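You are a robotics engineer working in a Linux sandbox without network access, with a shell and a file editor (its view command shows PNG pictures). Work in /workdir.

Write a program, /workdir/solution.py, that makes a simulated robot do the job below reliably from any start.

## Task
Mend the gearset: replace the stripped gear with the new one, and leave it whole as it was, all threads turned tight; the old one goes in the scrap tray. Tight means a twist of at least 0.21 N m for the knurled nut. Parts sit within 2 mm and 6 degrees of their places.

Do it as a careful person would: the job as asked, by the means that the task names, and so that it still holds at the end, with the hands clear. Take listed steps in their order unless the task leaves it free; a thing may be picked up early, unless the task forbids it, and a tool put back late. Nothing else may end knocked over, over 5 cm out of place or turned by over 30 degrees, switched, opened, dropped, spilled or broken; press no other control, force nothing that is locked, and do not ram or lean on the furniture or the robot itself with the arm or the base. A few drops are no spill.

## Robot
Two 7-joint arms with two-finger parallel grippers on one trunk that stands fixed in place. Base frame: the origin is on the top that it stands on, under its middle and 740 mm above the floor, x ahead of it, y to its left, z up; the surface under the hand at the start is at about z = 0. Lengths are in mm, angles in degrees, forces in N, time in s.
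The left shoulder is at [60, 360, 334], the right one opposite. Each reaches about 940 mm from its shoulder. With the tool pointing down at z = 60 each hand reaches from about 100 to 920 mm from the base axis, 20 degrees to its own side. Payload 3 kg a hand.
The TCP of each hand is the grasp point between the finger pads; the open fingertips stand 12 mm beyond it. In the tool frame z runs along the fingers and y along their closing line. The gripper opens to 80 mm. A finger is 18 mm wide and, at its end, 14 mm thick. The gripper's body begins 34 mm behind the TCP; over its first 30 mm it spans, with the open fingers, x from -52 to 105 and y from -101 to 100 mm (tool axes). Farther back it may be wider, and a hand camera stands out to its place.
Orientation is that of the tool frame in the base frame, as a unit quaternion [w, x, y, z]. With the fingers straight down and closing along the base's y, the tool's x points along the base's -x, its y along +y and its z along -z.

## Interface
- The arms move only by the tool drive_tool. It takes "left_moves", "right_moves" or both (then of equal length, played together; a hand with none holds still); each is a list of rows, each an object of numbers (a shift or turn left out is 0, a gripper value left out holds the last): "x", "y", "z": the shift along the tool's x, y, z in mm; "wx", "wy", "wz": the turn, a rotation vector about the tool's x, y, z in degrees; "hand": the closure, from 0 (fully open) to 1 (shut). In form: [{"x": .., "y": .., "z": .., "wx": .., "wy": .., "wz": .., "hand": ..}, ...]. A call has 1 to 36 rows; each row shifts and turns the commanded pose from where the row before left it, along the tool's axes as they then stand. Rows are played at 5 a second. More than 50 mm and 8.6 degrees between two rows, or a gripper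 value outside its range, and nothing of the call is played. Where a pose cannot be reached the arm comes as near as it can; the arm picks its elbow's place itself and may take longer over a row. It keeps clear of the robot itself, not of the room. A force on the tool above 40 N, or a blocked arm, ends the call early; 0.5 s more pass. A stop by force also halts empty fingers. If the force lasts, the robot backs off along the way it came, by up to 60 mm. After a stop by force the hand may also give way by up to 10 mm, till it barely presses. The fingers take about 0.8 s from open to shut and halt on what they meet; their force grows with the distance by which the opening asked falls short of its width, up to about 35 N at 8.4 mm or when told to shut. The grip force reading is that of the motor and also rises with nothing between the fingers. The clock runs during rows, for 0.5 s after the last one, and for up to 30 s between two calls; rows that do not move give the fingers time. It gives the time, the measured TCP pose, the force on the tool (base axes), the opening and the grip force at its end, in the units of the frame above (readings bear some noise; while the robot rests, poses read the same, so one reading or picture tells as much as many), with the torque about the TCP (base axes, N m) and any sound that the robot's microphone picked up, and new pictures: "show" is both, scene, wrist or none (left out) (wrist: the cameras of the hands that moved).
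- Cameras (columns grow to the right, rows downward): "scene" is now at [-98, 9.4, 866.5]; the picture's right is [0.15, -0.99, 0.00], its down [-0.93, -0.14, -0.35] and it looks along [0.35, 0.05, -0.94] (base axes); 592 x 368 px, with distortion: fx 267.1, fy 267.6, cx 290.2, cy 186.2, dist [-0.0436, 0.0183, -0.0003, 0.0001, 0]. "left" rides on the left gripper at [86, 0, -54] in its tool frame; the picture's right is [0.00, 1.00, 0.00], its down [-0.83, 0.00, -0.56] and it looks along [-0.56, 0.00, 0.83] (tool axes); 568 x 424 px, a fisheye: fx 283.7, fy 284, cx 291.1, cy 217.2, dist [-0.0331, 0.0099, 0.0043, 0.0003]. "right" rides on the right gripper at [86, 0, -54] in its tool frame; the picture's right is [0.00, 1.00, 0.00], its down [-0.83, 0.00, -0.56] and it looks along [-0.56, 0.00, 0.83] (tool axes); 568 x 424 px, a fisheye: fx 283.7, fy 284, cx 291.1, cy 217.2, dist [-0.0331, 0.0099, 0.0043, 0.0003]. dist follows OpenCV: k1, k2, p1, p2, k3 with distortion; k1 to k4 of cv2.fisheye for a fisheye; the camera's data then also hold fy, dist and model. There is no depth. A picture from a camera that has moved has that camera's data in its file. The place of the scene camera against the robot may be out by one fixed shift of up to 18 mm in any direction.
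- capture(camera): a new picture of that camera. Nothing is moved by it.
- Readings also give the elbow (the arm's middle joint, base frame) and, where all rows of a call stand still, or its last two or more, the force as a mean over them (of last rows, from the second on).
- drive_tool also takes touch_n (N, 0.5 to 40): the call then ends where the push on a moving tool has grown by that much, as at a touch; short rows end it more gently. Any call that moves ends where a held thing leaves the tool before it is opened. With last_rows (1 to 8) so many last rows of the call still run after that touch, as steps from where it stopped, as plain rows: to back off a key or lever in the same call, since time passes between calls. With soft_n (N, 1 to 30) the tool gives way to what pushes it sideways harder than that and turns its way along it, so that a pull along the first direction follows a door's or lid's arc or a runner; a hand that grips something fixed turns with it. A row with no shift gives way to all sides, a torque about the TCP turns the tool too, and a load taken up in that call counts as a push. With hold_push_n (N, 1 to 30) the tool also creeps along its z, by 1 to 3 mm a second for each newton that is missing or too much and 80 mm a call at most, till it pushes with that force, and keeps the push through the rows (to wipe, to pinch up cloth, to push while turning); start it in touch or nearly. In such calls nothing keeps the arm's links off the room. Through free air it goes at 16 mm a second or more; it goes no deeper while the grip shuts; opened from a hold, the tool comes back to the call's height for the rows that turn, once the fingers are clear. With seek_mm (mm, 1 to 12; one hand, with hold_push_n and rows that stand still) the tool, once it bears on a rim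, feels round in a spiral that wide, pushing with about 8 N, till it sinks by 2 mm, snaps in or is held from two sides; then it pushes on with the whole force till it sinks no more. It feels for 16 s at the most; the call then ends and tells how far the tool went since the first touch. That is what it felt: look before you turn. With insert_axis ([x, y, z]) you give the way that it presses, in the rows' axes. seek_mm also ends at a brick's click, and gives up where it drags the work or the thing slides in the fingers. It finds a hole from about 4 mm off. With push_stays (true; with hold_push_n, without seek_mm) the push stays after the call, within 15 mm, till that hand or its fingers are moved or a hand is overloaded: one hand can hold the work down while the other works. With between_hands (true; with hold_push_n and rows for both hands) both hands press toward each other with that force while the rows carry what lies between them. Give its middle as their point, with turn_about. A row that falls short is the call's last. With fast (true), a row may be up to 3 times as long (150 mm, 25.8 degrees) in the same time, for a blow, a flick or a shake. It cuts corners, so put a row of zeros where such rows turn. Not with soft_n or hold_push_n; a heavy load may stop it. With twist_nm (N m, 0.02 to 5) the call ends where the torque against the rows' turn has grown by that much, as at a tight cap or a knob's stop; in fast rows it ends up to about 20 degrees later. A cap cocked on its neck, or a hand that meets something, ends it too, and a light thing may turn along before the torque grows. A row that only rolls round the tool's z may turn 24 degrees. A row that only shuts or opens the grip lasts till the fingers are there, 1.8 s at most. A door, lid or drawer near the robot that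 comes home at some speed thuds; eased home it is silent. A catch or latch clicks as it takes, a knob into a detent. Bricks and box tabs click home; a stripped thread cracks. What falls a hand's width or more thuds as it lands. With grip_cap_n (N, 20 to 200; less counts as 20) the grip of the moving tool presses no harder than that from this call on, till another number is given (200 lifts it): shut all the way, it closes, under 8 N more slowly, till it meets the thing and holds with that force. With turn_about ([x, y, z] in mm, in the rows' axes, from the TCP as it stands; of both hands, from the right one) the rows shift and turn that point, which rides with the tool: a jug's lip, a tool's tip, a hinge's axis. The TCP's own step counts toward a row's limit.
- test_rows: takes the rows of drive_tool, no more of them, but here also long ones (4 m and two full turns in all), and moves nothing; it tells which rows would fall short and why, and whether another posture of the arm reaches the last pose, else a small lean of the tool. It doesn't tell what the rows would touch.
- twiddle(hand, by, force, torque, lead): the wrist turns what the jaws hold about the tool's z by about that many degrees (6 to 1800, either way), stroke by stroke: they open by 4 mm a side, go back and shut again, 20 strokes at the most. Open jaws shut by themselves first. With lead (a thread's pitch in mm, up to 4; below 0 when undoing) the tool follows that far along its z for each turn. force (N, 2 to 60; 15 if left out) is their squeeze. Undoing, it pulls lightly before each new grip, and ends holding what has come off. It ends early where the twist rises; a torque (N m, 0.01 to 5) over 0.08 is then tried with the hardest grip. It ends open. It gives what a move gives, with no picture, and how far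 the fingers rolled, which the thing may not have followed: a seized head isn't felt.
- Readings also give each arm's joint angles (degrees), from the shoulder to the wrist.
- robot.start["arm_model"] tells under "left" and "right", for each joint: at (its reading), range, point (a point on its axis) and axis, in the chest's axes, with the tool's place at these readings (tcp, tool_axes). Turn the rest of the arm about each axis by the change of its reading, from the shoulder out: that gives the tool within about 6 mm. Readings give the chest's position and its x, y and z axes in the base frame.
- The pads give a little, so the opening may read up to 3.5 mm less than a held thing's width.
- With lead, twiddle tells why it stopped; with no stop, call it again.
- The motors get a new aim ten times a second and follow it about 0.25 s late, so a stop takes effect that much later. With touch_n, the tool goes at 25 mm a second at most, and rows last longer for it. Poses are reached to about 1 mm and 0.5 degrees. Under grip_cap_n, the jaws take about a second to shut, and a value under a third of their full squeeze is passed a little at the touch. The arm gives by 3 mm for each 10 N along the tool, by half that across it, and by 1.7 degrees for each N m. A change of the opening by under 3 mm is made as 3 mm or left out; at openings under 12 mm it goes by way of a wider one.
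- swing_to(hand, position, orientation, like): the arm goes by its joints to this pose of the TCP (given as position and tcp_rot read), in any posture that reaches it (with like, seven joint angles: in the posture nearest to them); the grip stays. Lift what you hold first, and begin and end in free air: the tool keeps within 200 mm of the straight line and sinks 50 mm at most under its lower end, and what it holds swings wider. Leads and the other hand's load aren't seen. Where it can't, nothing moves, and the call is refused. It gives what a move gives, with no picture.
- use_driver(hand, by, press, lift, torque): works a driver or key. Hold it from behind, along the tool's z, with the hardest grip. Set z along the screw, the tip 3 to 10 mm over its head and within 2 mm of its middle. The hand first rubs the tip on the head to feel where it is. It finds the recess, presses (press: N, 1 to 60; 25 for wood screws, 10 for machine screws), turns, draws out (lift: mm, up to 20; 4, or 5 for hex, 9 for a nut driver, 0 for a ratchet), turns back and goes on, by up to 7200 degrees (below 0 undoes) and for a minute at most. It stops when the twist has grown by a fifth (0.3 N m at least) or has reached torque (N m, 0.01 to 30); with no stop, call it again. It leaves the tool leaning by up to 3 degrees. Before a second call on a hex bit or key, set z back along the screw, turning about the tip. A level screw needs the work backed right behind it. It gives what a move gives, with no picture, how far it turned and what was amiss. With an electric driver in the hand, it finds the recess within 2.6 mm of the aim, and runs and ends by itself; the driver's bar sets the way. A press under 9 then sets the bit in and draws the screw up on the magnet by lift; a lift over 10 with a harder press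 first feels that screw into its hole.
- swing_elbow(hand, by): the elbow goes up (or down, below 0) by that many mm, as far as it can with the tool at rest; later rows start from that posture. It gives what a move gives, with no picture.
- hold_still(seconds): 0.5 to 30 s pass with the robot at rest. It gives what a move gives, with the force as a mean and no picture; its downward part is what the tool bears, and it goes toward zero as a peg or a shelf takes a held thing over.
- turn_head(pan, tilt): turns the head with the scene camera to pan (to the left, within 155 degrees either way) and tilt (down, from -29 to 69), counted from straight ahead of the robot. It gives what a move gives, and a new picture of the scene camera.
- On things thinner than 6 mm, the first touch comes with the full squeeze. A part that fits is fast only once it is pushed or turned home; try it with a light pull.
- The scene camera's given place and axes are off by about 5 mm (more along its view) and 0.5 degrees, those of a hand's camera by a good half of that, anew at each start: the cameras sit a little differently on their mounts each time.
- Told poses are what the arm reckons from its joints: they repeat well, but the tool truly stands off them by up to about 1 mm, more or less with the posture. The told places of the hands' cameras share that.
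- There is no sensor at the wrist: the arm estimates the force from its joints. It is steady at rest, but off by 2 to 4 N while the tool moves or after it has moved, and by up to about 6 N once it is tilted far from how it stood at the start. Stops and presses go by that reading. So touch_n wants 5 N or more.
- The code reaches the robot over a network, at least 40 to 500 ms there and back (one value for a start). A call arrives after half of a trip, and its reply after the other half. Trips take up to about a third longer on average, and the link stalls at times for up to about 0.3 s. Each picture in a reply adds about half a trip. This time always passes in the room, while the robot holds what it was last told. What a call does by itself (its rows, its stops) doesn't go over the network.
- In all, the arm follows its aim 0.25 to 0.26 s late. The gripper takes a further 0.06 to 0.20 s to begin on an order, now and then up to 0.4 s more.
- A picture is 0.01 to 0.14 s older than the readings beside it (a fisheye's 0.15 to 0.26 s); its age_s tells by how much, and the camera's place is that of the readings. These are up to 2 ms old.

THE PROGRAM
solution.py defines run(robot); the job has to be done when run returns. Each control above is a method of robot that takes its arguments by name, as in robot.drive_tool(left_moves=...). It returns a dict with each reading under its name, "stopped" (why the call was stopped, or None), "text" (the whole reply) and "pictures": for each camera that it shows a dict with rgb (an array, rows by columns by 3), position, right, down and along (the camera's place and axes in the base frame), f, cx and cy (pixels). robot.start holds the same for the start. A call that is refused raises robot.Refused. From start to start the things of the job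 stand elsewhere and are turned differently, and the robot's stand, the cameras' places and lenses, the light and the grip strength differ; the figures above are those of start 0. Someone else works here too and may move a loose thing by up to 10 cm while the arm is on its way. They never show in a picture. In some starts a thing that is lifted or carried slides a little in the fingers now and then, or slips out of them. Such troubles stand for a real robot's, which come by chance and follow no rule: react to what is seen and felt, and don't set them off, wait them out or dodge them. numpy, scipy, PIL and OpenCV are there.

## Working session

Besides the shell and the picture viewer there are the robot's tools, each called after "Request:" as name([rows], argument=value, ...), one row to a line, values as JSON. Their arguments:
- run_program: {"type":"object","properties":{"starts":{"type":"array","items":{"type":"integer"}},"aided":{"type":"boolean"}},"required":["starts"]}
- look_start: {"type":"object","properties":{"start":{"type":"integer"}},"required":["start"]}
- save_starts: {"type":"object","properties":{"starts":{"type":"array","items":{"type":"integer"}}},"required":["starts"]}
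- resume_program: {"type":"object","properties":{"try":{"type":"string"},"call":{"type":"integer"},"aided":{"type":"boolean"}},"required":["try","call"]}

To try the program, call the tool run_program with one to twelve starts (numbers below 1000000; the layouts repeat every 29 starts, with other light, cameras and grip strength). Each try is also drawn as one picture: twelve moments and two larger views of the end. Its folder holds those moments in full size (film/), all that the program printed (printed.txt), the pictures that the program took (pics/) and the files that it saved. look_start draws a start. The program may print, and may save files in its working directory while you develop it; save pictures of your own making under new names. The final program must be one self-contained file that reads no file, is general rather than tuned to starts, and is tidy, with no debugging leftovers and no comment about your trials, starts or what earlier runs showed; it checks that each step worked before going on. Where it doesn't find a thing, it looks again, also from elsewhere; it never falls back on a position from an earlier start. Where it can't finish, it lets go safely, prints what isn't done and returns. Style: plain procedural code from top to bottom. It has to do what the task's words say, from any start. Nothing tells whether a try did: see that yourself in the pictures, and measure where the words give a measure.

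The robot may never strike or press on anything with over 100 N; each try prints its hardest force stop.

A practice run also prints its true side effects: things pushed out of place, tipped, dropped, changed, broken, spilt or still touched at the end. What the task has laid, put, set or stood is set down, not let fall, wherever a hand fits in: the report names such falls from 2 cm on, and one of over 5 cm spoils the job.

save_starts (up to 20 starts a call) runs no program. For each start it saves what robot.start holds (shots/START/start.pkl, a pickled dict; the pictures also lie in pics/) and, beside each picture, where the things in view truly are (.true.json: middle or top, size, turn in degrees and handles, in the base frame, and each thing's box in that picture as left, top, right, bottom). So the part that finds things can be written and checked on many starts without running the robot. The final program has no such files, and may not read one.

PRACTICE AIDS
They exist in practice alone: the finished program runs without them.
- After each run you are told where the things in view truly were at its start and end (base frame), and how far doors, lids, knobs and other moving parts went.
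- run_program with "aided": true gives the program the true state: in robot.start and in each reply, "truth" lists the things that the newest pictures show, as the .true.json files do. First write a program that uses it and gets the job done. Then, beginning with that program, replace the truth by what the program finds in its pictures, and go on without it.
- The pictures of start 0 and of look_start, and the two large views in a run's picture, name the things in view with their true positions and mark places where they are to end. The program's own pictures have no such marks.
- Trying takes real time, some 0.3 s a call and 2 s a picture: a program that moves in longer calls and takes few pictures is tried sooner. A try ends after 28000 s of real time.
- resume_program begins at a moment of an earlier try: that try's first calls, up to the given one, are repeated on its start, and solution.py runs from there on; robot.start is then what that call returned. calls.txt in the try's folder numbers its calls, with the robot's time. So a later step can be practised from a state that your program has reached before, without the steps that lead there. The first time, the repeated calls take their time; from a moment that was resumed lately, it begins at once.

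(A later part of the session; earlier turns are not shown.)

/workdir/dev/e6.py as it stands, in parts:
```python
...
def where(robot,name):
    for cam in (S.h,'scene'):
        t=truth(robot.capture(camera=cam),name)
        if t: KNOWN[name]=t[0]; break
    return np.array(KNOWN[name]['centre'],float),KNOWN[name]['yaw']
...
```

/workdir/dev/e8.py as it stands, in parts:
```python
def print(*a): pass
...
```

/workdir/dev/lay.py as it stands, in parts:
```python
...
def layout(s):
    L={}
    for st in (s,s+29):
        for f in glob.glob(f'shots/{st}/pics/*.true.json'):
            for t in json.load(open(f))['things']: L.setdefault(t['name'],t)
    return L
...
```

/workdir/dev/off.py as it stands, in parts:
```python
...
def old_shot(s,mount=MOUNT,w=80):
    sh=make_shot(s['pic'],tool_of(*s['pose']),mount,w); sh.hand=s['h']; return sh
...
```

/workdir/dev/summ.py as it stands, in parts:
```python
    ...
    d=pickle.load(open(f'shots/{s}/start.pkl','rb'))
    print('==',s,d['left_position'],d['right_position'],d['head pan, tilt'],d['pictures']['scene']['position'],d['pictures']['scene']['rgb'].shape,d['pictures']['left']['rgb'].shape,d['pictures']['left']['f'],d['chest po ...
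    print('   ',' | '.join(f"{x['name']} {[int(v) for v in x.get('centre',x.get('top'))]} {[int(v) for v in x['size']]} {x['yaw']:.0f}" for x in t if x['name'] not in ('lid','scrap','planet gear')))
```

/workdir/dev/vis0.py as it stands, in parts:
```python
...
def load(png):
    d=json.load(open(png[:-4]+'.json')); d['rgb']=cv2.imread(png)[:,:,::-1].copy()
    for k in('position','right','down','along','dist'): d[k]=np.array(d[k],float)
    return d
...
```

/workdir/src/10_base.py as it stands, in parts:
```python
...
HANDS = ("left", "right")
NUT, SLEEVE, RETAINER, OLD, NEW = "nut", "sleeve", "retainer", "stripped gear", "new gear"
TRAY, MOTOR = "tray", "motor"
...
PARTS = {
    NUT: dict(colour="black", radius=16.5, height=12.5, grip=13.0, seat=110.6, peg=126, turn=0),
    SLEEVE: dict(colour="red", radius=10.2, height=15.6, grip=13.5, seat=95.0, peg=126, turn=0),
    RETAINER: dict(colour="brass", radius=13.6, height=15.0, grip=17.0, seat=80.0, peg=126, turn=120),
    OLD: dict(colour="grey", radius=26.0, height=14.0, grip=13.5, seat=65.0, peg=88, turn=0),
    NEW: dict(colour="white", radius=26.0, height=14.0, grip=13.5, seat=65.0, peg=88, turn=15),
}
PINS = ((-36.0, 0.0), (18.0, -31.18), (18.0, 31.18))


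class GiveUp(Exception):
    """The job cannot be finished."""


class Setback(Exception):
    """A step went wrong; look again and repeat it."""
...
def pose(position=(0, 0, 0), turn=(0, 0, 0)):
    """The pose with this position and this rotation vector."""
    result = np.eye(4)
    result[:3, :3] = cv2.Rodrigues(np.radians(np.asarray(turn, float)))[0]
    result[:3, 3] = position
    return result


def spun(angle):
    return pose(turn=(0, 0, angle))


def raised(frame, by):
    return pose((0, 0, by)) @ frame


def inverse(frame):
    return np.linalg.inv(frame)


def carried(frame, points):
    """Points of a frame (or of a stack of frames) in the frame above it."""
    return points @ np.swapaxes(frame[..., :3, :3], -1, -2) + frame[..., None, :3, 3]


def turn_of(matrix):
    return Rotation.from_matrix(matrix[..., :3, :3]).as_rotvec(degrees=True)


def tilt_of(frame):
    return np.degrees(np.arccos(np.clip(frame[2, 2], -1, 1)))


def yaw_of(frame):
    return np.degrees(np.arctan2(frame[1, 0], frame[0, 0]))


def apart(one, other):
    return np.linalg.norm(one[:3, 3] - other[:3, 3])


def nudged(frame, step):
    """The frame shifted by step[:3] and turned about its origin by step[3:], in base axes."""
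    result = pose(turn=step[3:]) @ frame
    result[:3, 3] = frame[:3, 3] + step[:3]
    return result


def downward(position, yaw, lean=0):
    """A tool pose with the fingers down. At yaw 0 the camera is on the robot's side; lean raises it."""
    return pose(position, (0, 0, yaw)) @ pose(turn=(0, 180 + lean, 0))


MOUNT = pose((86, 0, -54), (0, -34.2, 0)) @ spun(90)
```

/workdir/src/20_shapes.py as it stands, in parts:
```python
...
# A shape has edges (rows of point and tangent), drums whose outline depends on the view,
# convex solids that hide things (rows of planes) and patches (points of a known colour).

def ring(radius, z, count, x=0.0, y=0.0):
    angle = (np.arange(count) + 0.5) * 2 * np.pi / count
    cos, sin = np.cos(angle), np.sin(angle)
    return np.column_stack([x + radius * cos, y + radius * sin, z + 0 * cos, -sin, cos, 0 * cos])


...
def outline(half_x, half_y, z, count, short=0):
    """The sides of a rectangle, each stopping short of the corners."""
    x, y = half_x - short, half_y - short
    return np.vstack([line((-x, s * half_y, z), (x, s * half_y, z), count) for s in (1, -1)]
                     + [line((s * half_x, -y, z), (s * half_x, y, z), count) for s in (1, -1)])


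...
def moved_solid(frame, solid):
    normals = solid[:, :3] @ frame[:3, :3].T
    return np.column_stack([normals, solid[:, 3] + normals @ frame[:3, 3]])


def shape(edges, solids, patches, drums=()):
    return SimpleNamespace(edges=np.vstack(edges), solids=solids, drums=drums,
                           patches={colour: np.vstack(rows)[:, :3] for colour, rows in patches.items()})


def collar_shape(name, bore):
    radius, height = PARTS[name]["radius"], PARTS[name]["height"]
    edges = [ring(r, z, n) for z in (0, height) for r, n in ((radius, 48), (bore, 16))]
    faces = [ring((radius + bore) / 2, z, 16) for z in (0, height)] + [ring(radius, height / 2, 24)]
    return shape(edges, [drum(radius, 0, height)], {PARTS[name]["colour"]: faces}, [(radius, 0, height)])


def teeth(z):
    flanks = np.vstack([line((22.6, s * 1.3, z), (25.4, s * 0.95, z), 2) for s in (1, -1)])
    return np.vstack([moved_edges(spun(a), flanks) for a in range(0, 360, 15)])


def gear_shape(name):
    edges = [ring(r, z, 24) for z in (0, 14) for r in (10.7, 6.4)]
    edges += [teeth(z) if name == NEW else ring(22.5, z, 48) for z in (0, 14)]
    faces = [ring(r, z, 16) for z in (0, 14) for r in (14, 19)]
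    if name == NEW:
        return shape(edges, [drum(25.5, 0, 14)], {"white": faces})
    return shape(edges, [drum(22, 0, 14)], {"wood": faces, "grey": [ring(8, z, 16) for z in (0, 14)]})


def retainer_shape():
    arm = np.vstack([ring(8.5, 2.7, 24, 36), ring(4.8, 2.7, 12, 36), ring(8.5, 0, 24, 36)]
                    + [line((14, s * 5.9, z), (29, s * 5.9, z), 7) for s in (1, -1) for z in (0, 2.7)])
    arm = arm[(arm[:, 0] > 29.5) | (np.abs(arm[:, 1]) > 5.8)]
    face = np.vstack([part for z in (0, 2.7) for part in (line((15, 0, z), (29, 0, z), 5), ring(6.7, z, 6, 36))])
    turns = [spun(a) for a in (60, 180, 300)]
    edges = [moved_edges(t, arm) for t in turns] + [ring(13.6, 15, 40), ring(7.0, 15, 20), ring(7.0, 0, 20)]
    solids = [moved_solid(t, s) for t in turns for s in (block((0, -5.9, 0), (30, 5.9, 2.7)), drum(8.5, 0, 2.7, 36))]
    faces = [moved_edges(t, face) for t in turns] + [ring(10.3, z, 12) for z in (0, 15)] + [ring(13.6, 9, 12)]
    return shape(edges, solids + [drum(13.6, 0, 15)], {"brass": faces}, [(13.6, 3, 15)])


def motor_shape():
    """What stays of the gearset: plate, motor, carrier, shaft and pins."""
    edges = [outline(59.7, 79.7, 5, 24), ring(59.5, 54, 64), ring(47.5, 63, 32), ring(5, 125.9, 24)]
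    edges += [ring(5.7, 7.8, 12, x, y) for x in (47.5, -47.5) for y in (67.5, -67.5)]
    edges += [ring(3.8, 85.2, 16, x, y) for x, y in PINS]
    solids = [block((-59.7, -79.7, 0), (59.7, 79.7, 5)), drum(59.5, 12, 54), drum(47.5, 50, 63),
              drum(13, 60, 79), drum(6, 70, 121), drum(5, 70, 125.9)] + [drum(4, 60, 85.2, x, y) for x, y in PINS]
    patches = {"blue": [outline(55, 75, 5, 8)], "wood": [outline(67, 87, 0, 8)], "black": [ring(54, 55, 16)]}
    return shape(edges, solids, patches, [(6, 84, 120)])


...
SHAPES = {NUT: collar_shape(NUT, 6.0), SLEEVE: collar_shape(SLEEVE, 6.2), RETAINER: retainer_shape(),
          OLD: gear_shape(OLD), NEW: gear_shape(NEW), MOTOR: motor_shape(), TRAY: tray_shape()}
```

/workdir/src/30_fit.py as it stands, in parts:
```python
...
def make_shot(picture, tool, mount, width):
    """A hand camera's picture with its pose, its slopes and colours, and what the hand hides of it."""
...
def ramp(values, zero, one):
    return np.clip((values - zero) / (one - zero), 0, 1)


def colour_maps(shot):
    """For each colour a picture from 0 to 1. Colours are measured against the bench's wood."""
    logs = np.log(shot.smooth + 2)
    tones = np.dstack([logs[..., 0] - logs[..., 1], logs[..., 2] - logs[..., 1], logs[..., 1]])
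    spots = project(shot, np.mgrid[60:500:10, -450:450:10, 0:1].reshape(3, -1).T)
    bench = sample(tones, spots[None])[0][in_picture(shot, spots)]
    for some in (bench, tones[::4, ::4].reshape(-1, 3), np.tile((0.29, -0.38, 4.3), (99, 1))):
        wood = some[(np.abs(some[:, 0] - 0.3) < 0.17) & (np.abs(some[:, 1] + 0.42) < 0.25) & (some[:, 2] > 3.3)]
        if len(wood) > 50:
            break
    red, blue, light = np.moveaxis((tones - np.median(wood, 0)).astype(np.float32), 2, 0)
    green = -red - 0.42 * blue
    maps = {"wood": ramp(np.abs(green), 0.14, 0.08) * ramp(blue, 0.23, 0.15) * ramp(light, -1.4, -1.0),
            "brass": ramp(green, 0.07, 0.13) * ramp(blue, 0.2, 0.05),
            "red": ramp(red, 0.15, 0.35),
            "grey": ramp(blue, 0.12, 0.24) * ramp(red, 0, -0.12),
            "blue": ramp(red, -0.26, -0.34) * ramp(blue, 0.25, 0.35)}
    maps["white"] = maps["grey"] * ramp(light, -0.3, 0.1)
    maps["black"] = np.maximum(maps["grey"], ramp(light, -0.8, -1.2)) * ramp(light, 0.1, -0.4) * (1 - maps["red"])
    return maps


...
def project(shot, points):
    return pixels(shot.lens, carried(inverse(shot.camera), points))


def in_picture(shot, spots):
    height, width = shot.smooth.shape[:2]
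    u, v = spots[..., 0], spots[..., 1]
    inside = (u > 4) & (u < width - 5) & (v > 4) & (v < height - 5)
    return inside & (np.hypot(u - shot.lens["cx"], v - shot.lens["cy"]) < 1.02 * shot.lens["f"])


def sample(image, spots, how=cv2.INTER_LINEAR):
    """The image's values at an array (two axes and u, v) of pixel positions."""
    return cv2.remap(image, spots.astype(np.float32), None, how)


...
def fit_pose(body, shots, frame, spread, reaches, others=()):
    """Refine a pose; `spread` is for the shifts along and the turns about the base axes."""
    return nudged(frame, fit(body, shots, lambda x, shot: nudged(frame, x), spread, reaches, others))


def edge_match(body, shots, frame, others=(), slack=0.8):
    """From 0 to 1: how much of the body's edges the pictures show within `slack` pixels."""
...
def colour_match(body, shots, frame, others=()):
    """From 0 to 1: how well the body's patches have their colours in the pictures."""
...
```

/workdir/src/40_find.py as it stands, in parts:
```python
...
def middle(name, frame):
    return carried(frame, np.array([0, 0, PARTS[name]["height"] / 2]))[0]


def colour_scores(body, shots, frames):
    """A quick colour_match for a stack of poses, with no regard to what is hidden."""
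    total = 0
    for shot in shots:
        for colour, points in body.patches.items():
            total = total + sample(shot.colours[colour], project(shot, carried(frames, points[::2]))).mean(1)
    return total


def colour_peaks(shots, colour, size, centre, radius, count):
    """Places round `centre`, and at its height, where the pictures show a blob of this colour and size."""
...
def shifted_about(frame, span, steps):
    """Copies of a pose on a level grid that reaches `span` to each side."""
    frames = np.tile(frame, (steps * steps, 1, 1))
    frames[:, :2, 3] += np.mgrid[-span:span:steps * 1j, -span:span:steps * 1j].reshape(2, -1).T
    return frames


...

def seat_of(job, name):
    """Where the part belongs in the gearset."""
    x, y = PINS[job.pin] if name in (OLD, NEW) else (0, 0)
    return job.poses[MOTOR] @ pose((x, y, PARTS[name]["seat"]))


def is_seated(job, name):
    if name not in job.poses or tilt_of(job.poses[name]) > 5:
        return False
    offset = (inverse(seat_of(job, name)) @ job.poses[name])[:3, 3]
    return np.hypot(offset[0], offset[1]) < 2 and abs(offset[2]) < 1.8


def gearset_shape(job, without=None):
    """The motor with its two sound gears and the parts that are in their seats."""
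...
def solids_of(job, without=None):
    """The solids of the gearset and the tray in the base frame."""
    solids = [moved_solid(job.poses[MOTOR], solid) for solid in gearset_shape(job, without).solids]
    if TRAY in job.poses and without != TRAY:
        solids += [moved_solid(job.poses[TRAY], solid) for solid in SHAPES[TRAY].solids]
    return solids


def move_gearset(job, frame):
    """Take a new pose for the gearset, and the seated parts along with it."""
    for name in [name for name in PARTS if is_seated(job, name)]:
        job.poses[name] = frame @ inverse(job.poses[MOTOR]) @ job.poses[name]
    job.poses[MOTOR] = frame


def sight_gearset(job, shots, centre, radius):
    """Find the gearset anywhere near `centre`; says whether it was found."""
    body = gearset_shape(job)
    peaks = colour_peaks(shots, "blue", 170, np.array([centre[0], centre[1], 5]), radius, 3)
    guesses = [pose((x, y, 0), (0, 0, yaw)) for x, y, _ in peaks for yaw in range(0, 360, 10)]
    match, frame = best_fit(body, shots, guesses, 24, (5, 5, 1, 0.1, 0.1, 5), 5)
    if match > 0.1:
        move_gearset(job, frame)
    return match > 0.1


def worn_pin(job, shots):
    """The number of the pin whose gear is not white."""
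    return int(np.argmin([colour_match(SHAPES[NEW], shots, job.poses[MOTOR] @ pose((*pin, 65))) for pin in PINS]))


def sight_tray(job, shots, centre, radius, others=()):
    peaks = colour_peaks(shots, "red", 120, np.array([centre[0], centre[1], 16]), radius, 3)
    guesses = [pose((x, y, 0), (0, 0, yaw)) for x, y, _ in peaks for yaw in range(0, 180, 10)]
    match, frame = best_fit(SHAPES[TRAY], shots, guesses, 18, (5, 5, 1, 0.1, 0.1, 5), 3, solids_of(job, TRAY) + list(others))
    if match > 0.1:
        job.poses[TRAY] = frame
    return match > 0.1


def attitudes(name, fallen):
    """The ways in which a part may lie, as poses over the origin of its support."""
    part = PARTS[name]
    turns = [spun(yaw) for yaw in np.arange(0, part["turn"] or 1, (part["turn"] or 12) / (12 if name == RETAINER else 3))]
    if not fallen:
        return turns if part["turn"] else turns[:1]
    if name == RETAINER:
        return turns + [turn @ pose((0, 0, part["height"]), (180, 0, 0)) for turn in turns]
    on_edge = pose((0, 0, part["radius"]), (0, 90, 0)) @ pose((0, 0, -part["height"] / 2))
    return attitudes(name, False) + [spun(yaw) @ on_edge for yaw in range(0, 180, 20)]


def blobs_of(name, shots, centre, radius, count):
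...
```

View /workdir/dev/a.png

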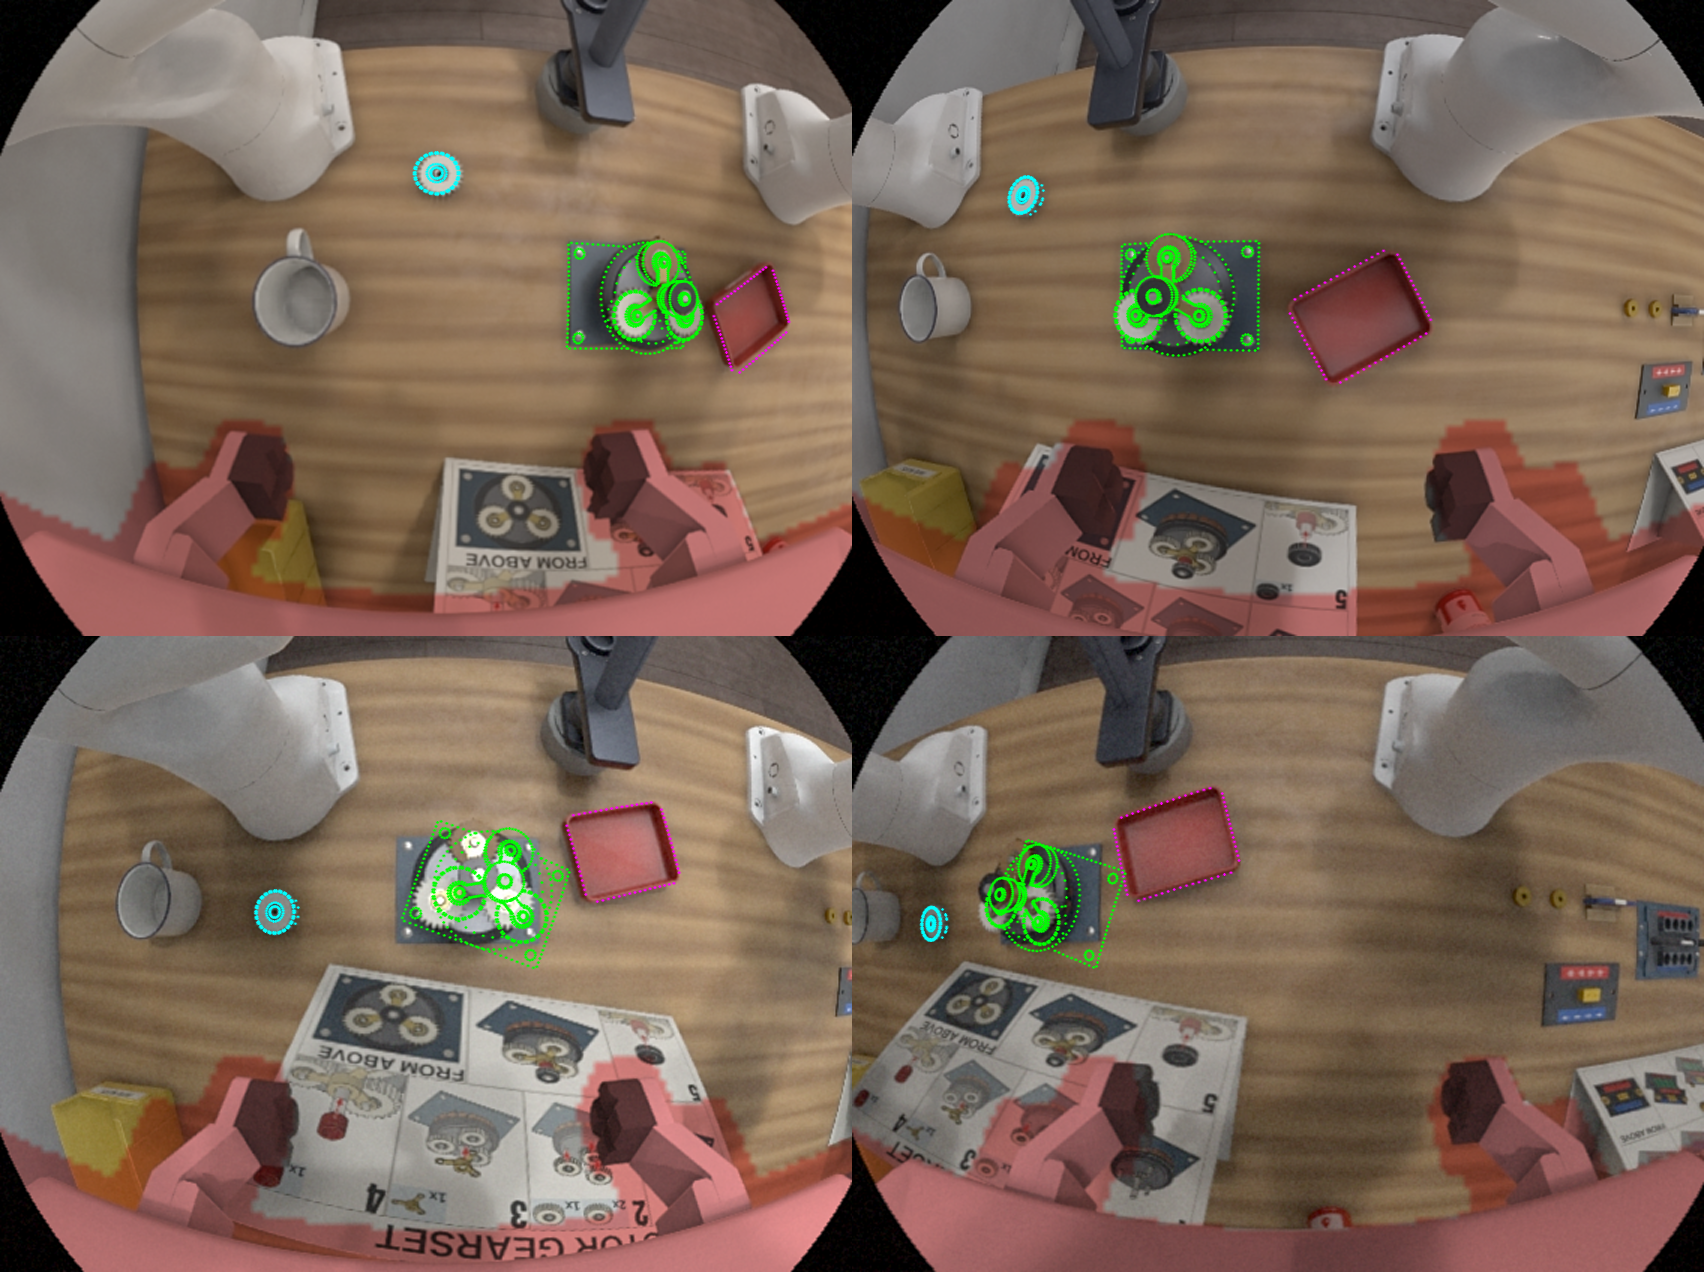

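```bash
cd /workdir; python - <<'EOF'
s=open('src/20_shapes.py').read()
s=s.replace('''patches = {"blue": [outline(55, 75, 5, 8)], "wood": [outline(67, 87, 0, 8)], "black": [ring(54, 55, 16)]}''','''patches = {"grey": [outline(54, 74, 5, 12)], "wood": [outline(66, 86, 0, 12)]}''')
open('src/20_shapes.py','w').write(s)
s=open('src/30_fit.py').read()
s=s.replace('''ramp(red, 0, -0.12),
            "blue": ramp(red, -0.26, -0.34) * ramp(blue, 0.25, 0.35)}''','''ramp(red, 0, -0.12)}''')
open('src/30_fit.py','w').write(s)
EOF
cat > /tmp/c5.py <<'EOF'
exec(open('/workdir/dev/off.py').read())
sys.path.insert(0,'/workdir/dev'); from lay import layout
for st in (0,2,4,7,10,12,13,15,17,18,21,24):
    d=pickle.load(open(f'/workdir/runs/007_start{st}/shots.pkl','rb')); L=layout(st); t=time.time(); M=[]
    sh=[old_shot(s) for s in d['shots'][:4]]
    job=SimpleNamespace(poses={MOTOR:pose()},pin=0,phase=0)
    for n in(NUT,SLEEVE,RETAINER,OLD): job.poses[n]=seat_of(job,n)
    c=np.array(L['knurled nut']['centre'])*[1,1,0]
    out=[]
    for col,size,z in(('grey',140,5),('grey',130,35),('black',130,35)):
        pk=colour_peaks(sh,col,size,np.array([300,0,z]),600,8); i=np.linalg.norm(pk[:,:2]-c[:2],axis=1).argmin(); out+=[i,(pk[i]-c)[:2].round()]
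    body=gearset_shape(job)
    sc=[colour_scores(body,sh,shifted_about(pose(c,(0,0,y)),24,7)).max() for y in range(0,360,10)]
    print(st,*out,np.argsort(sc)[::-1][:5]*10,np.sort(sc)[::-1][:5])
EOF
python /tmp/c5.py
```

```text
0 0 [ 3. -7.] 0 [  8. -10.] 1 [ 18. -32.] [  0 350  10 340  20] [12.49 11.5  11.49 10.13  9.95]
2 1 [-8. 15.] 1 [ 8. 21.] 6 [ 29. -12.] [  0  10 350 130 180] [12.54 11.32 11.31  9.84  9.76]
4 1 [-5. -7.] 3 [  3. -10.] 3 [ 25. -32.] [  0 350  10  20 230] [13.03 11.84 11.69 10.29 10.29]
7 0 [ 3. -0.] 1 [ 8. 14.] 5 [ 18. -18.] [  0  10 350 180 120] [13.24 11.7  11.33  9.87  9.75]
10 4 [ -8. -12.] 5 [-3. -7.] 4 [ 18. -29.] [  0  10 350 180 230] [12.25 11.03 11.    9.63  9.48]
12 1 [ 3. 18.] 1 [ 8. 28.] 5 [ 8. 38.] [  0 350  10 130  20] [12.81 11.33 10.96  9.76  9.5 ]
13 3 [-215.  -15.] 2 [-202.  -14.] 3 [ 36. -14.] [  0 350  10 340 130] [12.74 11.57 11.45  9.92  9.87]
15 7 [-8. -7.] 1 [-296.  -64.] 3 [ 29. -21.] [  0 350  10  20 230] [12.11 11.43 11.27 10.07 10.02]
17 4 [-5. 20.] 7 [14. 18.] 4 [ 36. -14.] [  0  10 350  20 120] [13.32 11.78 11.73 10.04 10.  ]
18 0 [3. 8.] 0 [8. 8.] 4 [ 18. -25.] [  0  10 350  20  40] [11.42 10.84 10.5   9.76  9.53]
21 5 [-157. -203.] 5 [-137. -189.] 7 [36.  6.] [  0  10 350 340  20] [12.57 11.59 11.07  9.8   9.77]
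24 7 [-8. 12.] 7 [-3. 25.] 3 [29. -7.] [  0  10 350 180 130] [12.48 11.37 11.27  9.96  9.78]
```

```bash
cd /workdir; python - <<'EOF'
s=open('src/40_find.py').read()
a=s.index('def colour_scores'); b=s.index('def seat_of')
s=s[:a]+'''def colour_layer(shots, colour, places):
    """The share of a colour at a grid of places, as a mean over the pictures that show them."""
    total, views = 0, 0.1
    for shot in shots:
        spots = project(shot, places)
        inside = in_picture(shot, spots)
        total = total + inside * sample(shot.colours[colour], spots)
        views = views + inside * (1 - sample(shot.hand_mask, spots))
    return (total / views).astype(np.float32)


def colour_search(body, shots, attitudes, centre, radius, step):
    """Poses near `centre`, a point on the support, at which the body's colours suit the pictures; the best first."""
    extent = np.hypot(body.edges[:, 0], body.edges[:, 1]).max()
    rim, size = int((1.3 * extent + 30) / step), 2 * int(radius / step) + 1
    across = (np.arange(size + 2 * rim) - size // 2 - rim) * step
    places = np.dstack(np.meshgrid(centre[0] + across, centre[1] + across, centre[2:], indexing="ij"))
    layers, found = {}, []
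    for attitude in attitudes:
        groups = [(colour, carried(attitude, points), False) for colour, points in body.patches.items()]
        if body.halo:
            groups.append((body.halo, ring(1.3 * extent + 3, 4, 16)[:, :3], True))
        score = 1
        for colour, points, absent in groups:
            share = 0
            for i, j, level in np.round(points / (step, step, 5)).astype(int) + (rim, rim, 0):
                if (colour, level) not in layers:
                    layers[colour, level] = colour_layer(shots, colour, places + (0, 0, 5 * level))
                share = share + layers[colour, level][i:i + size, j:j + size] / len(points)
            score = score * (0.25 + (1 - share if absent else share))
        tops = np.argwhere(score == ndimage.maximum_filter(score, int(extent / step) + 2))
        for i, j in tops[np.argsort(-score[tuple(tops.T)])[:12]]:
            found.append((score[i, j], pose(places[i + rim, j + rim]) @ attitude))
    return [frame for _, frame in sorted(found, key=lambda entry: -entry[0])]


def by_place(frames, places, each):
    """Of ranked poses, the first few at each of the first few distinct places."""
    groups = []
    for frame in frames:
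        near = [group for group in groups if apart(group[0], frame) < 35]
        if near:
            near[0].append(frame)
        elif len(groups) < places:
            groups.append([frame])
    return [frame for group in groups for frame in group[:each]]


def match_of(body, shots, frame, others=()):
    return edge_match(body, shots, frame, others) * colour_match(body, shots, frame, others)


def best_fit(body, shots, guesses, spread, others=()):
    """Fit each guess by its edges; gives the best match and its pose."""
    frames = [fit_pose(body, shots, guess, spread, (6, 4, 3, 2, 1.5), others) for guess in guesses]
    matches = [match_of(body, shots, frame, others) for frame in frames]
    return (max(matches), frames[np.argmax(matches)]) if frames else (0.0, None)


'''+s[b:]
a=s.index('def sight_gearset'); 
s=s[:a]+'''def sight_gearset(job, shots, centre, radius):
    """The match and pose of the gearset, sought anywhere near `centre`."""
    body = gearset_shape(job)
    guesses = colour_search(body, shots, [spun(yaw) for yaw in range(0, 360, 6)], centre, radius, 4)
    return best_fit(body, shots, by_place(guesses, 1, 2), (5, 5, 4, 0.2, 0.2, 4))


def worn_pin(job, shots):
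    """The number of the pin whose gear is not white."""
    return int(np.argmin([colour_match(SHAPES[NEW], shots, job.poses[MOTOR] @ pose((*pin, 65))) for pin in PINS]))


def sight_tray(job, shots, centre, radius, others=()):
    guesses = colour_search(SHAPES[TRAY], shots, [spun(yaw) for yaw in range(0, 180, 6)], centre, radius, 4)
    return best_fit(SHAPES[TRAY], shots, by_place(guesses, 2, 2), (5, 5, 1, 0.1, 0.1, 4),
                    solids_of(job, TRAY) + list(others))


def attitudes(name, fallen):
    """The ways in which a part may lie, as poses over the origin of its support."""
    part = PARTS[name]
    upright = [spun(yaw) for yaw in {RETAINER: range(0, 120, 8), NEW: (0, 5, 10)}.get(name, (0,))]
    if not fallen:
        return upright
    if name == RETAINER:
        return upright + [turn @ pose((0, 0, part["height"]), (180, 0, 0)) for turn in upright]
    on_edge = pose((0, 0, part["radius"]), (0, 90, 0)) @ pose((0, 0, -part["height"] / 2))
    return upright + [spun(yaw) @ on_edge for yaw in range(0, 180, 20)]


def sight_part(job, name, shots, centre, radius, fallen=False):
    """The match and pose of a part that lies near `centre`, a point on its support."""
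    guesses = colour_search(SHAPES[name], shots, attitudes(name, fallen), centre, radius, 2)
    spread = (5, 5, 6, 15, 15, 15) if fallen else (4, 4, 0.5, 0.2, 0.2, 6)
    return best_fit(SHAPES[name], shots, by_place(guesses, 3, 10 if fallen else 3), spread, solids_of(job, name))

'''
open('src/40_find.py','w').write(s)
s=open('src/20_shapes.py').read()
s=s.replace('''def shape(edges, solids, patches, drums=()):
    return SimpleNamespace(edges=np.vstack(edges), solids=solids, drums=drums,''','''def shape(edges, solids, patches, drums=(), halo=None):
    return SimpleNamespace(edges=np.vstack(edges), solids=solids, drums=drums, halo=halo,''')
s=s.replace('''    radius, height = PARTS[name]["radius"], PARTS[name]["height"]
''','''    radius, height, colour = (PARTS[name][key] for key in ("radius", "height", "colour"))
''').replace('''{PARTS[name]["colour"]: faces}, [(radius, 0, height)])''','''{colour: faces}, [(radius, 0, height)], colour)''')
s=s.replace('{"white": faces})','{"white": faces}, halo="white")').replace('for z in (0, 14)]})','for z in (0, 14)]}, halo="grey")').replace('[(13.6, 3, 15)])','[(13.6, 3, 15)], "brass")')
s=s.replace("# convex solids that hide things (rows of planes) and patches (points of a known colour).","# convex solids that hide things (rows of planes), patches (points of a known colour) and\n# a halo (a colour that is not to be seen round it).")
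open('src/20_shapes.py','w').write(s)
EOF
cat > /tmp/c5.py <<'EOF'
exec(open('/workdir/dev/off.py').read())
sys.path.insert(0,'/workdir/dev'); from lay import layout
for st in (0,2,4,7,10,12,13,15,17,18,21,24):
    d=pickle.load(open(f'/workdir/runs/007_start{st}/shots.pkl','rb')); L=layout(st); t=time.time(); M=[]
    sh=[old_shot(s) for s in d['shots'][:4]]
    job=SimpleNamespace(poses={MOTOR:pose()},pin=0,phase=0)
    for n in(NUT,SLEEVE,RETAINER,OLD): job.poses[n]=seat_of(job,n)
    C=np.array([300,0,0.])
    m,B=sight_gearset(job,sh,C,500); t1=time.time()-t; move_gearset(job,B)
    m2,T=sight_tray(job,sh,C,500); t2=time.time()-t
    N=by_place(colour_search(SHAPES[NEW],sh,[pose()],C,500,4),8,1); e=[np.linalg.norm(n[:2,3]-L['new gear']['centre'][:2]) for n in N]
    print(st,round(m,2),B[:3,3]-np.array(L['knurled nut']['centre'])*[1,1,0],round(yaw_of(B),1),worn_pin(job,sh),round(m2,2),T[:2,3]-L['scrap']['top'][:2],round((yaw_of(T)-L['scrap']['yaw']+90)%180-90,1),np.argmin(e),round(min(e)),round(t1,1),round(t2,1),round(time.time()-t,1))
EOF
python /tmp/c5.py
```

```text
0 0.39 [-2.87 -3.29  4.33] -0.8 0 0.46 [-1.57 -2.52] 0.3 0 11 4.3 5.1 5.2
2 0.36 [-2.42  1.15  1.22] -0.5 0 0.49 [-5.68  3.03] -0.3 0 5 4.5 5.1 5.2
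4 0.43 [-2.26 -2.    2.34] -0.1 0 0.55 [-2.37 -4.63] -1.0 0 6 3.8 4.4 4.5
7 0.41 [-0.18 -1.7   0.56] -0.0 0 0.54 [ 0.3  -2.09] -0.5 0 4 3.7 4.2 4.4
10 0.37 [-3.81 -3.15 -0.39] -0.4 0 0.5 [-2.94 -3.81] 0.6 0 5 4.0 4.6 4.7
12 0.4 [ 2.92 -0.21  2.65] -0.5 0 0.61 [ 4.09 -0.75] 0.2 0 1 3.8 4.5 4.6
13 0.43 [-3.9   0.99  1.3 ] -0.1 0 0.63 [-2.   0.2] 0.0 0 7 3.7 4.3 4.4
15 0.32 [-0.9  -0.33  3.17] 1.0 0 0.44 [-2.4  -0.41] 0.3 0 8 3.6 4.3 4.4
17 0.43 [ 0.34 -2.13 -2.  ] -0.1 0 0.65 [ 2.31 -2.97] -0.3 0 4 3.7 4.3 4.4
18 0.2 [-5.76 -4.75  2.26] -0.1 0 0.51 [6.26 0.65] 0.6 0 7 3.6 4.3 4.4
21 0.41 [-1.67  4.48 -5.13] 0.4 0 0.55 [1.94 4.43] 0.5 0 1 3.7 4.3 4.4
24 0.38 [-2.36  2.63  2.71] 0.1 0 0.55 [-2.57  2.58] 0.6 0 6 3.6 4.2 4.3
```

```bash
cd /workdir; cat > src/50_plan.py <<'EOF'

# ---------------------------------------------------------------- the map of heights

CELL = 2.5
GRID = np.dstack(np.meshgrid(np.arange(-100, 850, CELL), np.arange(-850, 850, CELL), indexing="ij"))
TALL = 300


def heights_at(heights, points):
    cells = np.round((points[..., :2] - GRID[0, 0]) / CELL).astype(int)
    found = heights[cells[..., 0].clip(0, len(heights) - 1), cells[..., 1].clip(0, heights.shape[1] - 1)]
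    return np.where(cells[..., 0] < 0, np.where(found > TALL + 50, found, 0), found)


def widened(heights, by):
    size = 2 * int(round(by / CELL)) + 1
    return cv2.dilate(heights, cv2.getStructuringElement(cv2.MORPH_ELLIPSE, (size, size)))


def carve(shots):
    """How high things can stand at each place, given that the pictures see bare wood past them."""
    places = GRID[::2, ::2]
    heights = np.full(places.shape[:2], TALL, np.float32)
    for shot in shots:
        bare = cv2.morphologyEx(shot.colours["wood"], cv2.MORPH_OPEN, np.ones((5, 5), np.uint8))
        for z in range(0, TALL, 10):
            spots = project(shot, np.dstack([places, np.full(heights.shape, z)]))
            heights[(sample(bare, spots) > 0.7) & in_picture(shot, spots) & (heights > z)] = z
    return heights.repeat(2, 0).repeat(2, 1)


def footprint(frame, half_x, half_y):
    local = (GRID - frame[:2, 3]) @ frame[:2, :2]
    return (np.abs(local[..., 0]) < half_x) & (np.abs(local[..., 1]) < half_y)


def map_room(job, shots):
    """Map the walls, the mast and all things that are no part of the job."""
    heights = carve(shots)
    bare = heights == 0
    for name, half_x, half_y in ((MOTOR, 76, 96), (TRAY, 80, 65), (NEW, 42, 42)):
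        if name in job.poses:
            heights[footprint(job.poses[name], half_x, half_y)] = 0
    heights = cv2.morphologyEx(heights, cv2.MORPH_OPEN, np.ones((3, 3), np.uint8))
    heights = np.maximum(widened(heights, 8), widened(np.where(heights > 120, heights, 0), 16))
    heights[GRID[:, 0, 0] > GRID[bare.sum(1) > 20, 0, 0].max()] = 2000
    heights[:, GRID[0, :, 1] < GRID[0, bare.sum(0) > 20, 1].min()] = 2000
    heights[footprint(pose((-60, 0, 0)), 95, 25)] = 2000
    job.room = heights


def obstacles(job, without=None):
    """Maps of heights with the job's things in them: snug, roomy, and as wide as an arm's link."""
    heights = job.room.copy()
    things = [(MOTOR, gearset_shape(job, without))] + [(name, SHAPES[name]) for name in job.poses if name not in
                                                       (MOTOR, without) and (name == TRAY or not is_seated(job, name))]
    for name, body in things:
        near = np.abs(GRID - job.poses[name][:2, 3]).max(2) < 110
        for solid in body.solids:
            solid = moved_solid(job.poses[name], solid)
            solid = solid[solid[:, 2] > -0.02]
            room = solid[:, 3] + np.where(solid[:, 2] < 0.5, 3, 0.5) - GRID[near] @ solid[:, :2].T
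            heights[near] = np.maximum(heights[near], (room / solid[:, 2].clip(1e-3)).min(1).clip(0, 130))
    return SimpleNamespace(snug=heights, roomy=widened(heights, 10), wide=widened(heights, 55))


# ---------------------------------------------------------------- planning for an arm

def make_arm(start, hand):
    """The arm's axes, its tool and the centres of balls that fill its links, in the model's posture."""
    model = start["arm_model"][hand]
    chest = pose(start["chest position"])
    chest[:3, :3] = np.transpose(start["chest axes"])
    tool = pose(model["tcp"])
    tool[:3, :3] = Rotation.from_matrix(np.transpose(model["tool_axes"])).as_matrix()
    tool, point = chest @ tool, carried(chest, np.array(model["point"], float))
    axis = np.array(model["axis"], float) @ chest[:3, :3].T
    balls = [(0, point[0] + side * axis[1]) for side in (-65, 65)] + [(1, (point[0] + point[2]) / 2)]
    balls += [(2, point[3] + side * axis[3]) for side in (-50, 50)]
    balls += [(3, point[3] + part * (point[4] - point[3])) for part in (0.3, 0.6)]
    balls += [(4, point[4] + side * axis[5]) for side in (-35, 35)]
    balls += [(6, carried(tool, np.array([0, 0, back]))[0]) for back in (-225, -160)]
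    return SimpleNamespace(at=np.array(model["at"]), limits=np.array(model["range"]), point=point, axis=axis, tool=tool,
                           links=[link for link, _ in balls], balls=np.array([ball for _, ball in balls]))


def link_moves(arm, joints):
    """For rows of joint angles: how each link has moved from the model's posture."""
    turns = Rotation.from_rotvec(((joints - arm.at)[..., None] * arm.axis).reshape(-1, 3), degrees=True)
    moves = np.tile(np.eye(4), (len(joints), 7, 1, 1))
    moves[..., :3, :3] = turns.as_matrix().reshape(-1, 7, 3, 3)
    moves[..., :3, 3] = arm.point - (moves[..., :3, :3] @ arm.point[..., None])[..., 0]
    for link in range(1, 7):
        moves[:, link] = moves[:, link - 1] @ moves[:, link]
    return moves


def balls_of(arm, moves):
    return carried(moves[:, arm.links], arm.balls[:, None])[:, :, 0]


def solve(arm, goals, joints, rounds=30):
    """Joint angles near the given ones that bring the tool to the goals, and whether they do."""
    low, high = arm.limits.T + [[2.5], [-2.5]]
    for _ in range(rounds):
        moves = link_moves(arm, joints)
        tools = moves[:, 6] @ arm.tool
        error = np.hstack([goals[:, :3, 3] - tools[:, :3, 3],
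                           4 * turn_of(goals[:, :3, :3] @ tools[:, :3, :3].transpose(0, 2, 1))])
        axes = (moves[..., :3, :3] @ arm.axis[..., None])[..., 0]
        levers = tools[:, None, :3, 3] - carried(moves, arm.point[:, None])[:, :, 0]
        rates = np.concatenate([np.radians(np.cross(axes, levers)), 4 * axes], 2)
        step = (rates @ np.linalg.solve(rates.transpose(0, 2, 1) @ rates + 0.1 * np.eye(6), error[..., None]))[..., 0]
        joints = joints + step / np.maximum(1, np.abs(step[:, :6]).max(1, keepdims=True) / 15)
        joints[:, :6] = joints[:, :6].clip(low[:6], high[:6])
    joints[:, 6] = (joints[:, 6] - arm.limits[6].mean() + 180) % 360 - 180 + arm.limits[6].mean()
    return joints, (np.abs(error).max(1) < 1) & (joints[:, 6] > low[6]) & (joints[:, 6] < high[6])


def hand_points(width):
    """Points on the skin of the fingers, the gripper, its camera and the wrist, in the tool frame."""
    gap = width / 2
    half = [(x, gap + y, z) for x in (-9, 0, 9) for y, z in ((0, 12), (7, 12), (14, 12), (14, -6), (26, -25))]
    half += [(x, y, z) for y in range(0, 103, 17) for x, z in ((-19, -34), (0, -34), (19, -34), (-24, -55), (24, -55))]
    half += [(x, y, z) for y in (0, 15) for x, z in ((-53, -46), (-40, -46), (-28, -46), (-53, -82), (94, -48),
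                                                     (111, -68), (76, -60), (58, -74), (40, -82))]
    half += [(x, y, z) for x in (-40, 40) for y in (25, 100) for z in (-110, -155)]
    return np.vstack([half, np.multiply(half, (1, -1, 1))])


def clearance(heights, tools, points):
    """For each tool pose: by how much its lowest point is over the map."""
    places = carried(tools, points)
    return (places[..., 2] - heights_at(heights, places)).min(-1)


def arm_clearance(job, hand, maps, joints, points):
    """For rows of joint angles: the least gap of the links to the room, the other arm and the own shoulder."""
    arm, other = job.arms[hand], job.arms[other_hand(hand)]
    moves, other_moves = link_moves(arm, joints), link_moves(other, joints_of(job, other_hand(hand))[None])
    balls, skin = balls_of(arm, moves), carried(moves[:, 6] @ arm.tool, points[::4])
    other_hand_balls = carried(other_moves[0, 6] @ other.tool, np.array([(0, 60, -50), (0, -60, -50), (60, 0, -50)]))
    fixed = np.vstack([balls_of(other, other_moves)[0], other_hand_balls])
    fixed = np.concatenate([np.broadcast_to(fixed, (len(joints),) + fixed.shape), balls[:, :3]], 1)
    return np.min([(balls[:, 3:, 2] - 55 - heights_at(maps.wide, balls[:, 3:])).min(1),
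                   np.linalg.norm(balls[:, 5:, None] - fixed[:, None], axis=3).min((1, 2)) - 120,
                   np.linalg.norm(skin[:, :, None] - fixed[:, None], axis=3).min((1, 2)) - 65], 0)


def strain(arm, joints):
    """How awkward rows of joint angles are."""
    room = np.minimum(joints - arm.limits[:, 0], arm.limits[:, 1] - joints)
    return 25 * (ramp(room, 20, 0) ** 2).sum(1) + 0.04 * np.abs(joints[:, [2, 4]]).sum(1)


def rank(job, hand, maps, goals, costs, lift, points):
    """The ways to come down by `lift` onto one of the goals, the best first: (cost, goal, joint angles above it)."""
    arm, goals, costs = job.arms[hand], np.array(goals), np.array(costs, float)
    order = np.argsort(costs)[:4000]
    goals, costs = goals[order], costs[order]
    costs += np.where(clearance(maps.snug, goals, points) < 0, np.inf, 0)
    costs += 1.5 * (-clearance(maps.roomy, goals, points)).clip(0, 15)
    order = np.argsort(costs)[:min(300, np.isfinite(costs).sum())].repeat(3)
    if not len(order):
        return []
    goals, costs = goals[order], costs[order]
    twist = np.resize((0, 45, -45), len(goals))
    towards = goals[:, :3, 3] - 200 * goals[:, :3, 2] - arm.point[0]
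    joints = np.tile((0.0, 0, 0, 130, 0, 50, 0), (len(goals), 1))
    joints[:, 0] = arm.axis[0, 2] * np.degrees(np.arctan2(towards[:, 1], towards[:, 0])) + twist
    joints[:, 2] = -twist
    tools = link_moves(arm, joints)[:, 6] @ arm.tool
    offset = inverse(tools) @ goals
    joints[:, 6] = np.sign(arm.axis[6] @ arm.tool[:3, 2]) * np.degrees(np.arctan2(offset[:, 1, 0], offset[:, 0, 0]))
    for share, rounds in ((0, 30), (0.5, 8), (1, 8)):
        before = joints
        joints, reached = solve(arm, raised(goals, share * lift), joints, rounds)
        gap = arm_clearance(job, hand, maps, joints, points)
        reached &= (gap > -10) & (share == 0 or np.abs(joints - before).max(1) < 40)
        costs = costs + np.where(reached, strain(arm, joints) / 3 + 0.2 * (25 - gap).clip(0), np.inf)
    costs += 0.02 * np.abs(joints - joints_of(job, hand)).sum(1)
    return [(costs[k], goals[k], joints[k]) for k in np.argsort(costs) if np.isfinite(costs[k])]


def routes(job, hand, maps, joints, points):
    """Lists of postures by which the arm gets to these joint angles clear of all things, the shortest first."""
    arm, now = job.arms[hand], joints_of(job, hand)
    ends = np.array([now, joints])
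    tools = link_moves(arm, ends)[:, 6] @ arm.tool
    options = [[joints]]
    for level in [*(tools[:, 2, 3].max() + np.array([0, 40, 90, 160])), 380]:
        lifted = np.array([raised(tool, max(0, level - tool[2, 3])) for tool in tools])
        vias, reached = solve(arm, lifted, ends)
        vias = [via for via, good, end in zip(vias, reached, ends) if good and 1 < np.abs(via - end).max() < 90]
        options += [vias + [joints], vias[:1] + [job.rest[hand]] + vias[1:] + [joints]]
    ranked = []
    for option in options:
        path = np.vstack([np.linspace(a, b, 2 + int(np.abs(b - a).max() / 1.5)) for a, b in zip([now] + option, option)])
        along = link_moves(arm, path)[:, 6] @ arm.tool
        gap = np.minimum(clearance(maps.roomy, along, points) - 6, arm_clearance(job, hand, maps, path, points) + 10)
        if gap.min() >= min(0, gap[0] - 1, gap[-1] - 1):
            ranked.append((len(path) + 8 * len(option), option))
    return [option for _, option in sorted(ranked, key=lambda entry: entry[0])]

EOF
cat > src/60_move.py <<'EOF'

# ---------------------------------------------------------------- moving and looking

def other_hand(hand):
    return HANDS[1 - HANDS.index(hand)]


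def joints_of(job, hand):
    return np.array(job.now[hand + "_joint angles"], float)


def width_of(job, hand):
    return job.now[hand + "_gripper_width"]


def tool_of(job, hand):
    frame, (w, x, y, z) = pose(job.now[hand + "_position"]), job.now[hand + "_tcp_rot"]
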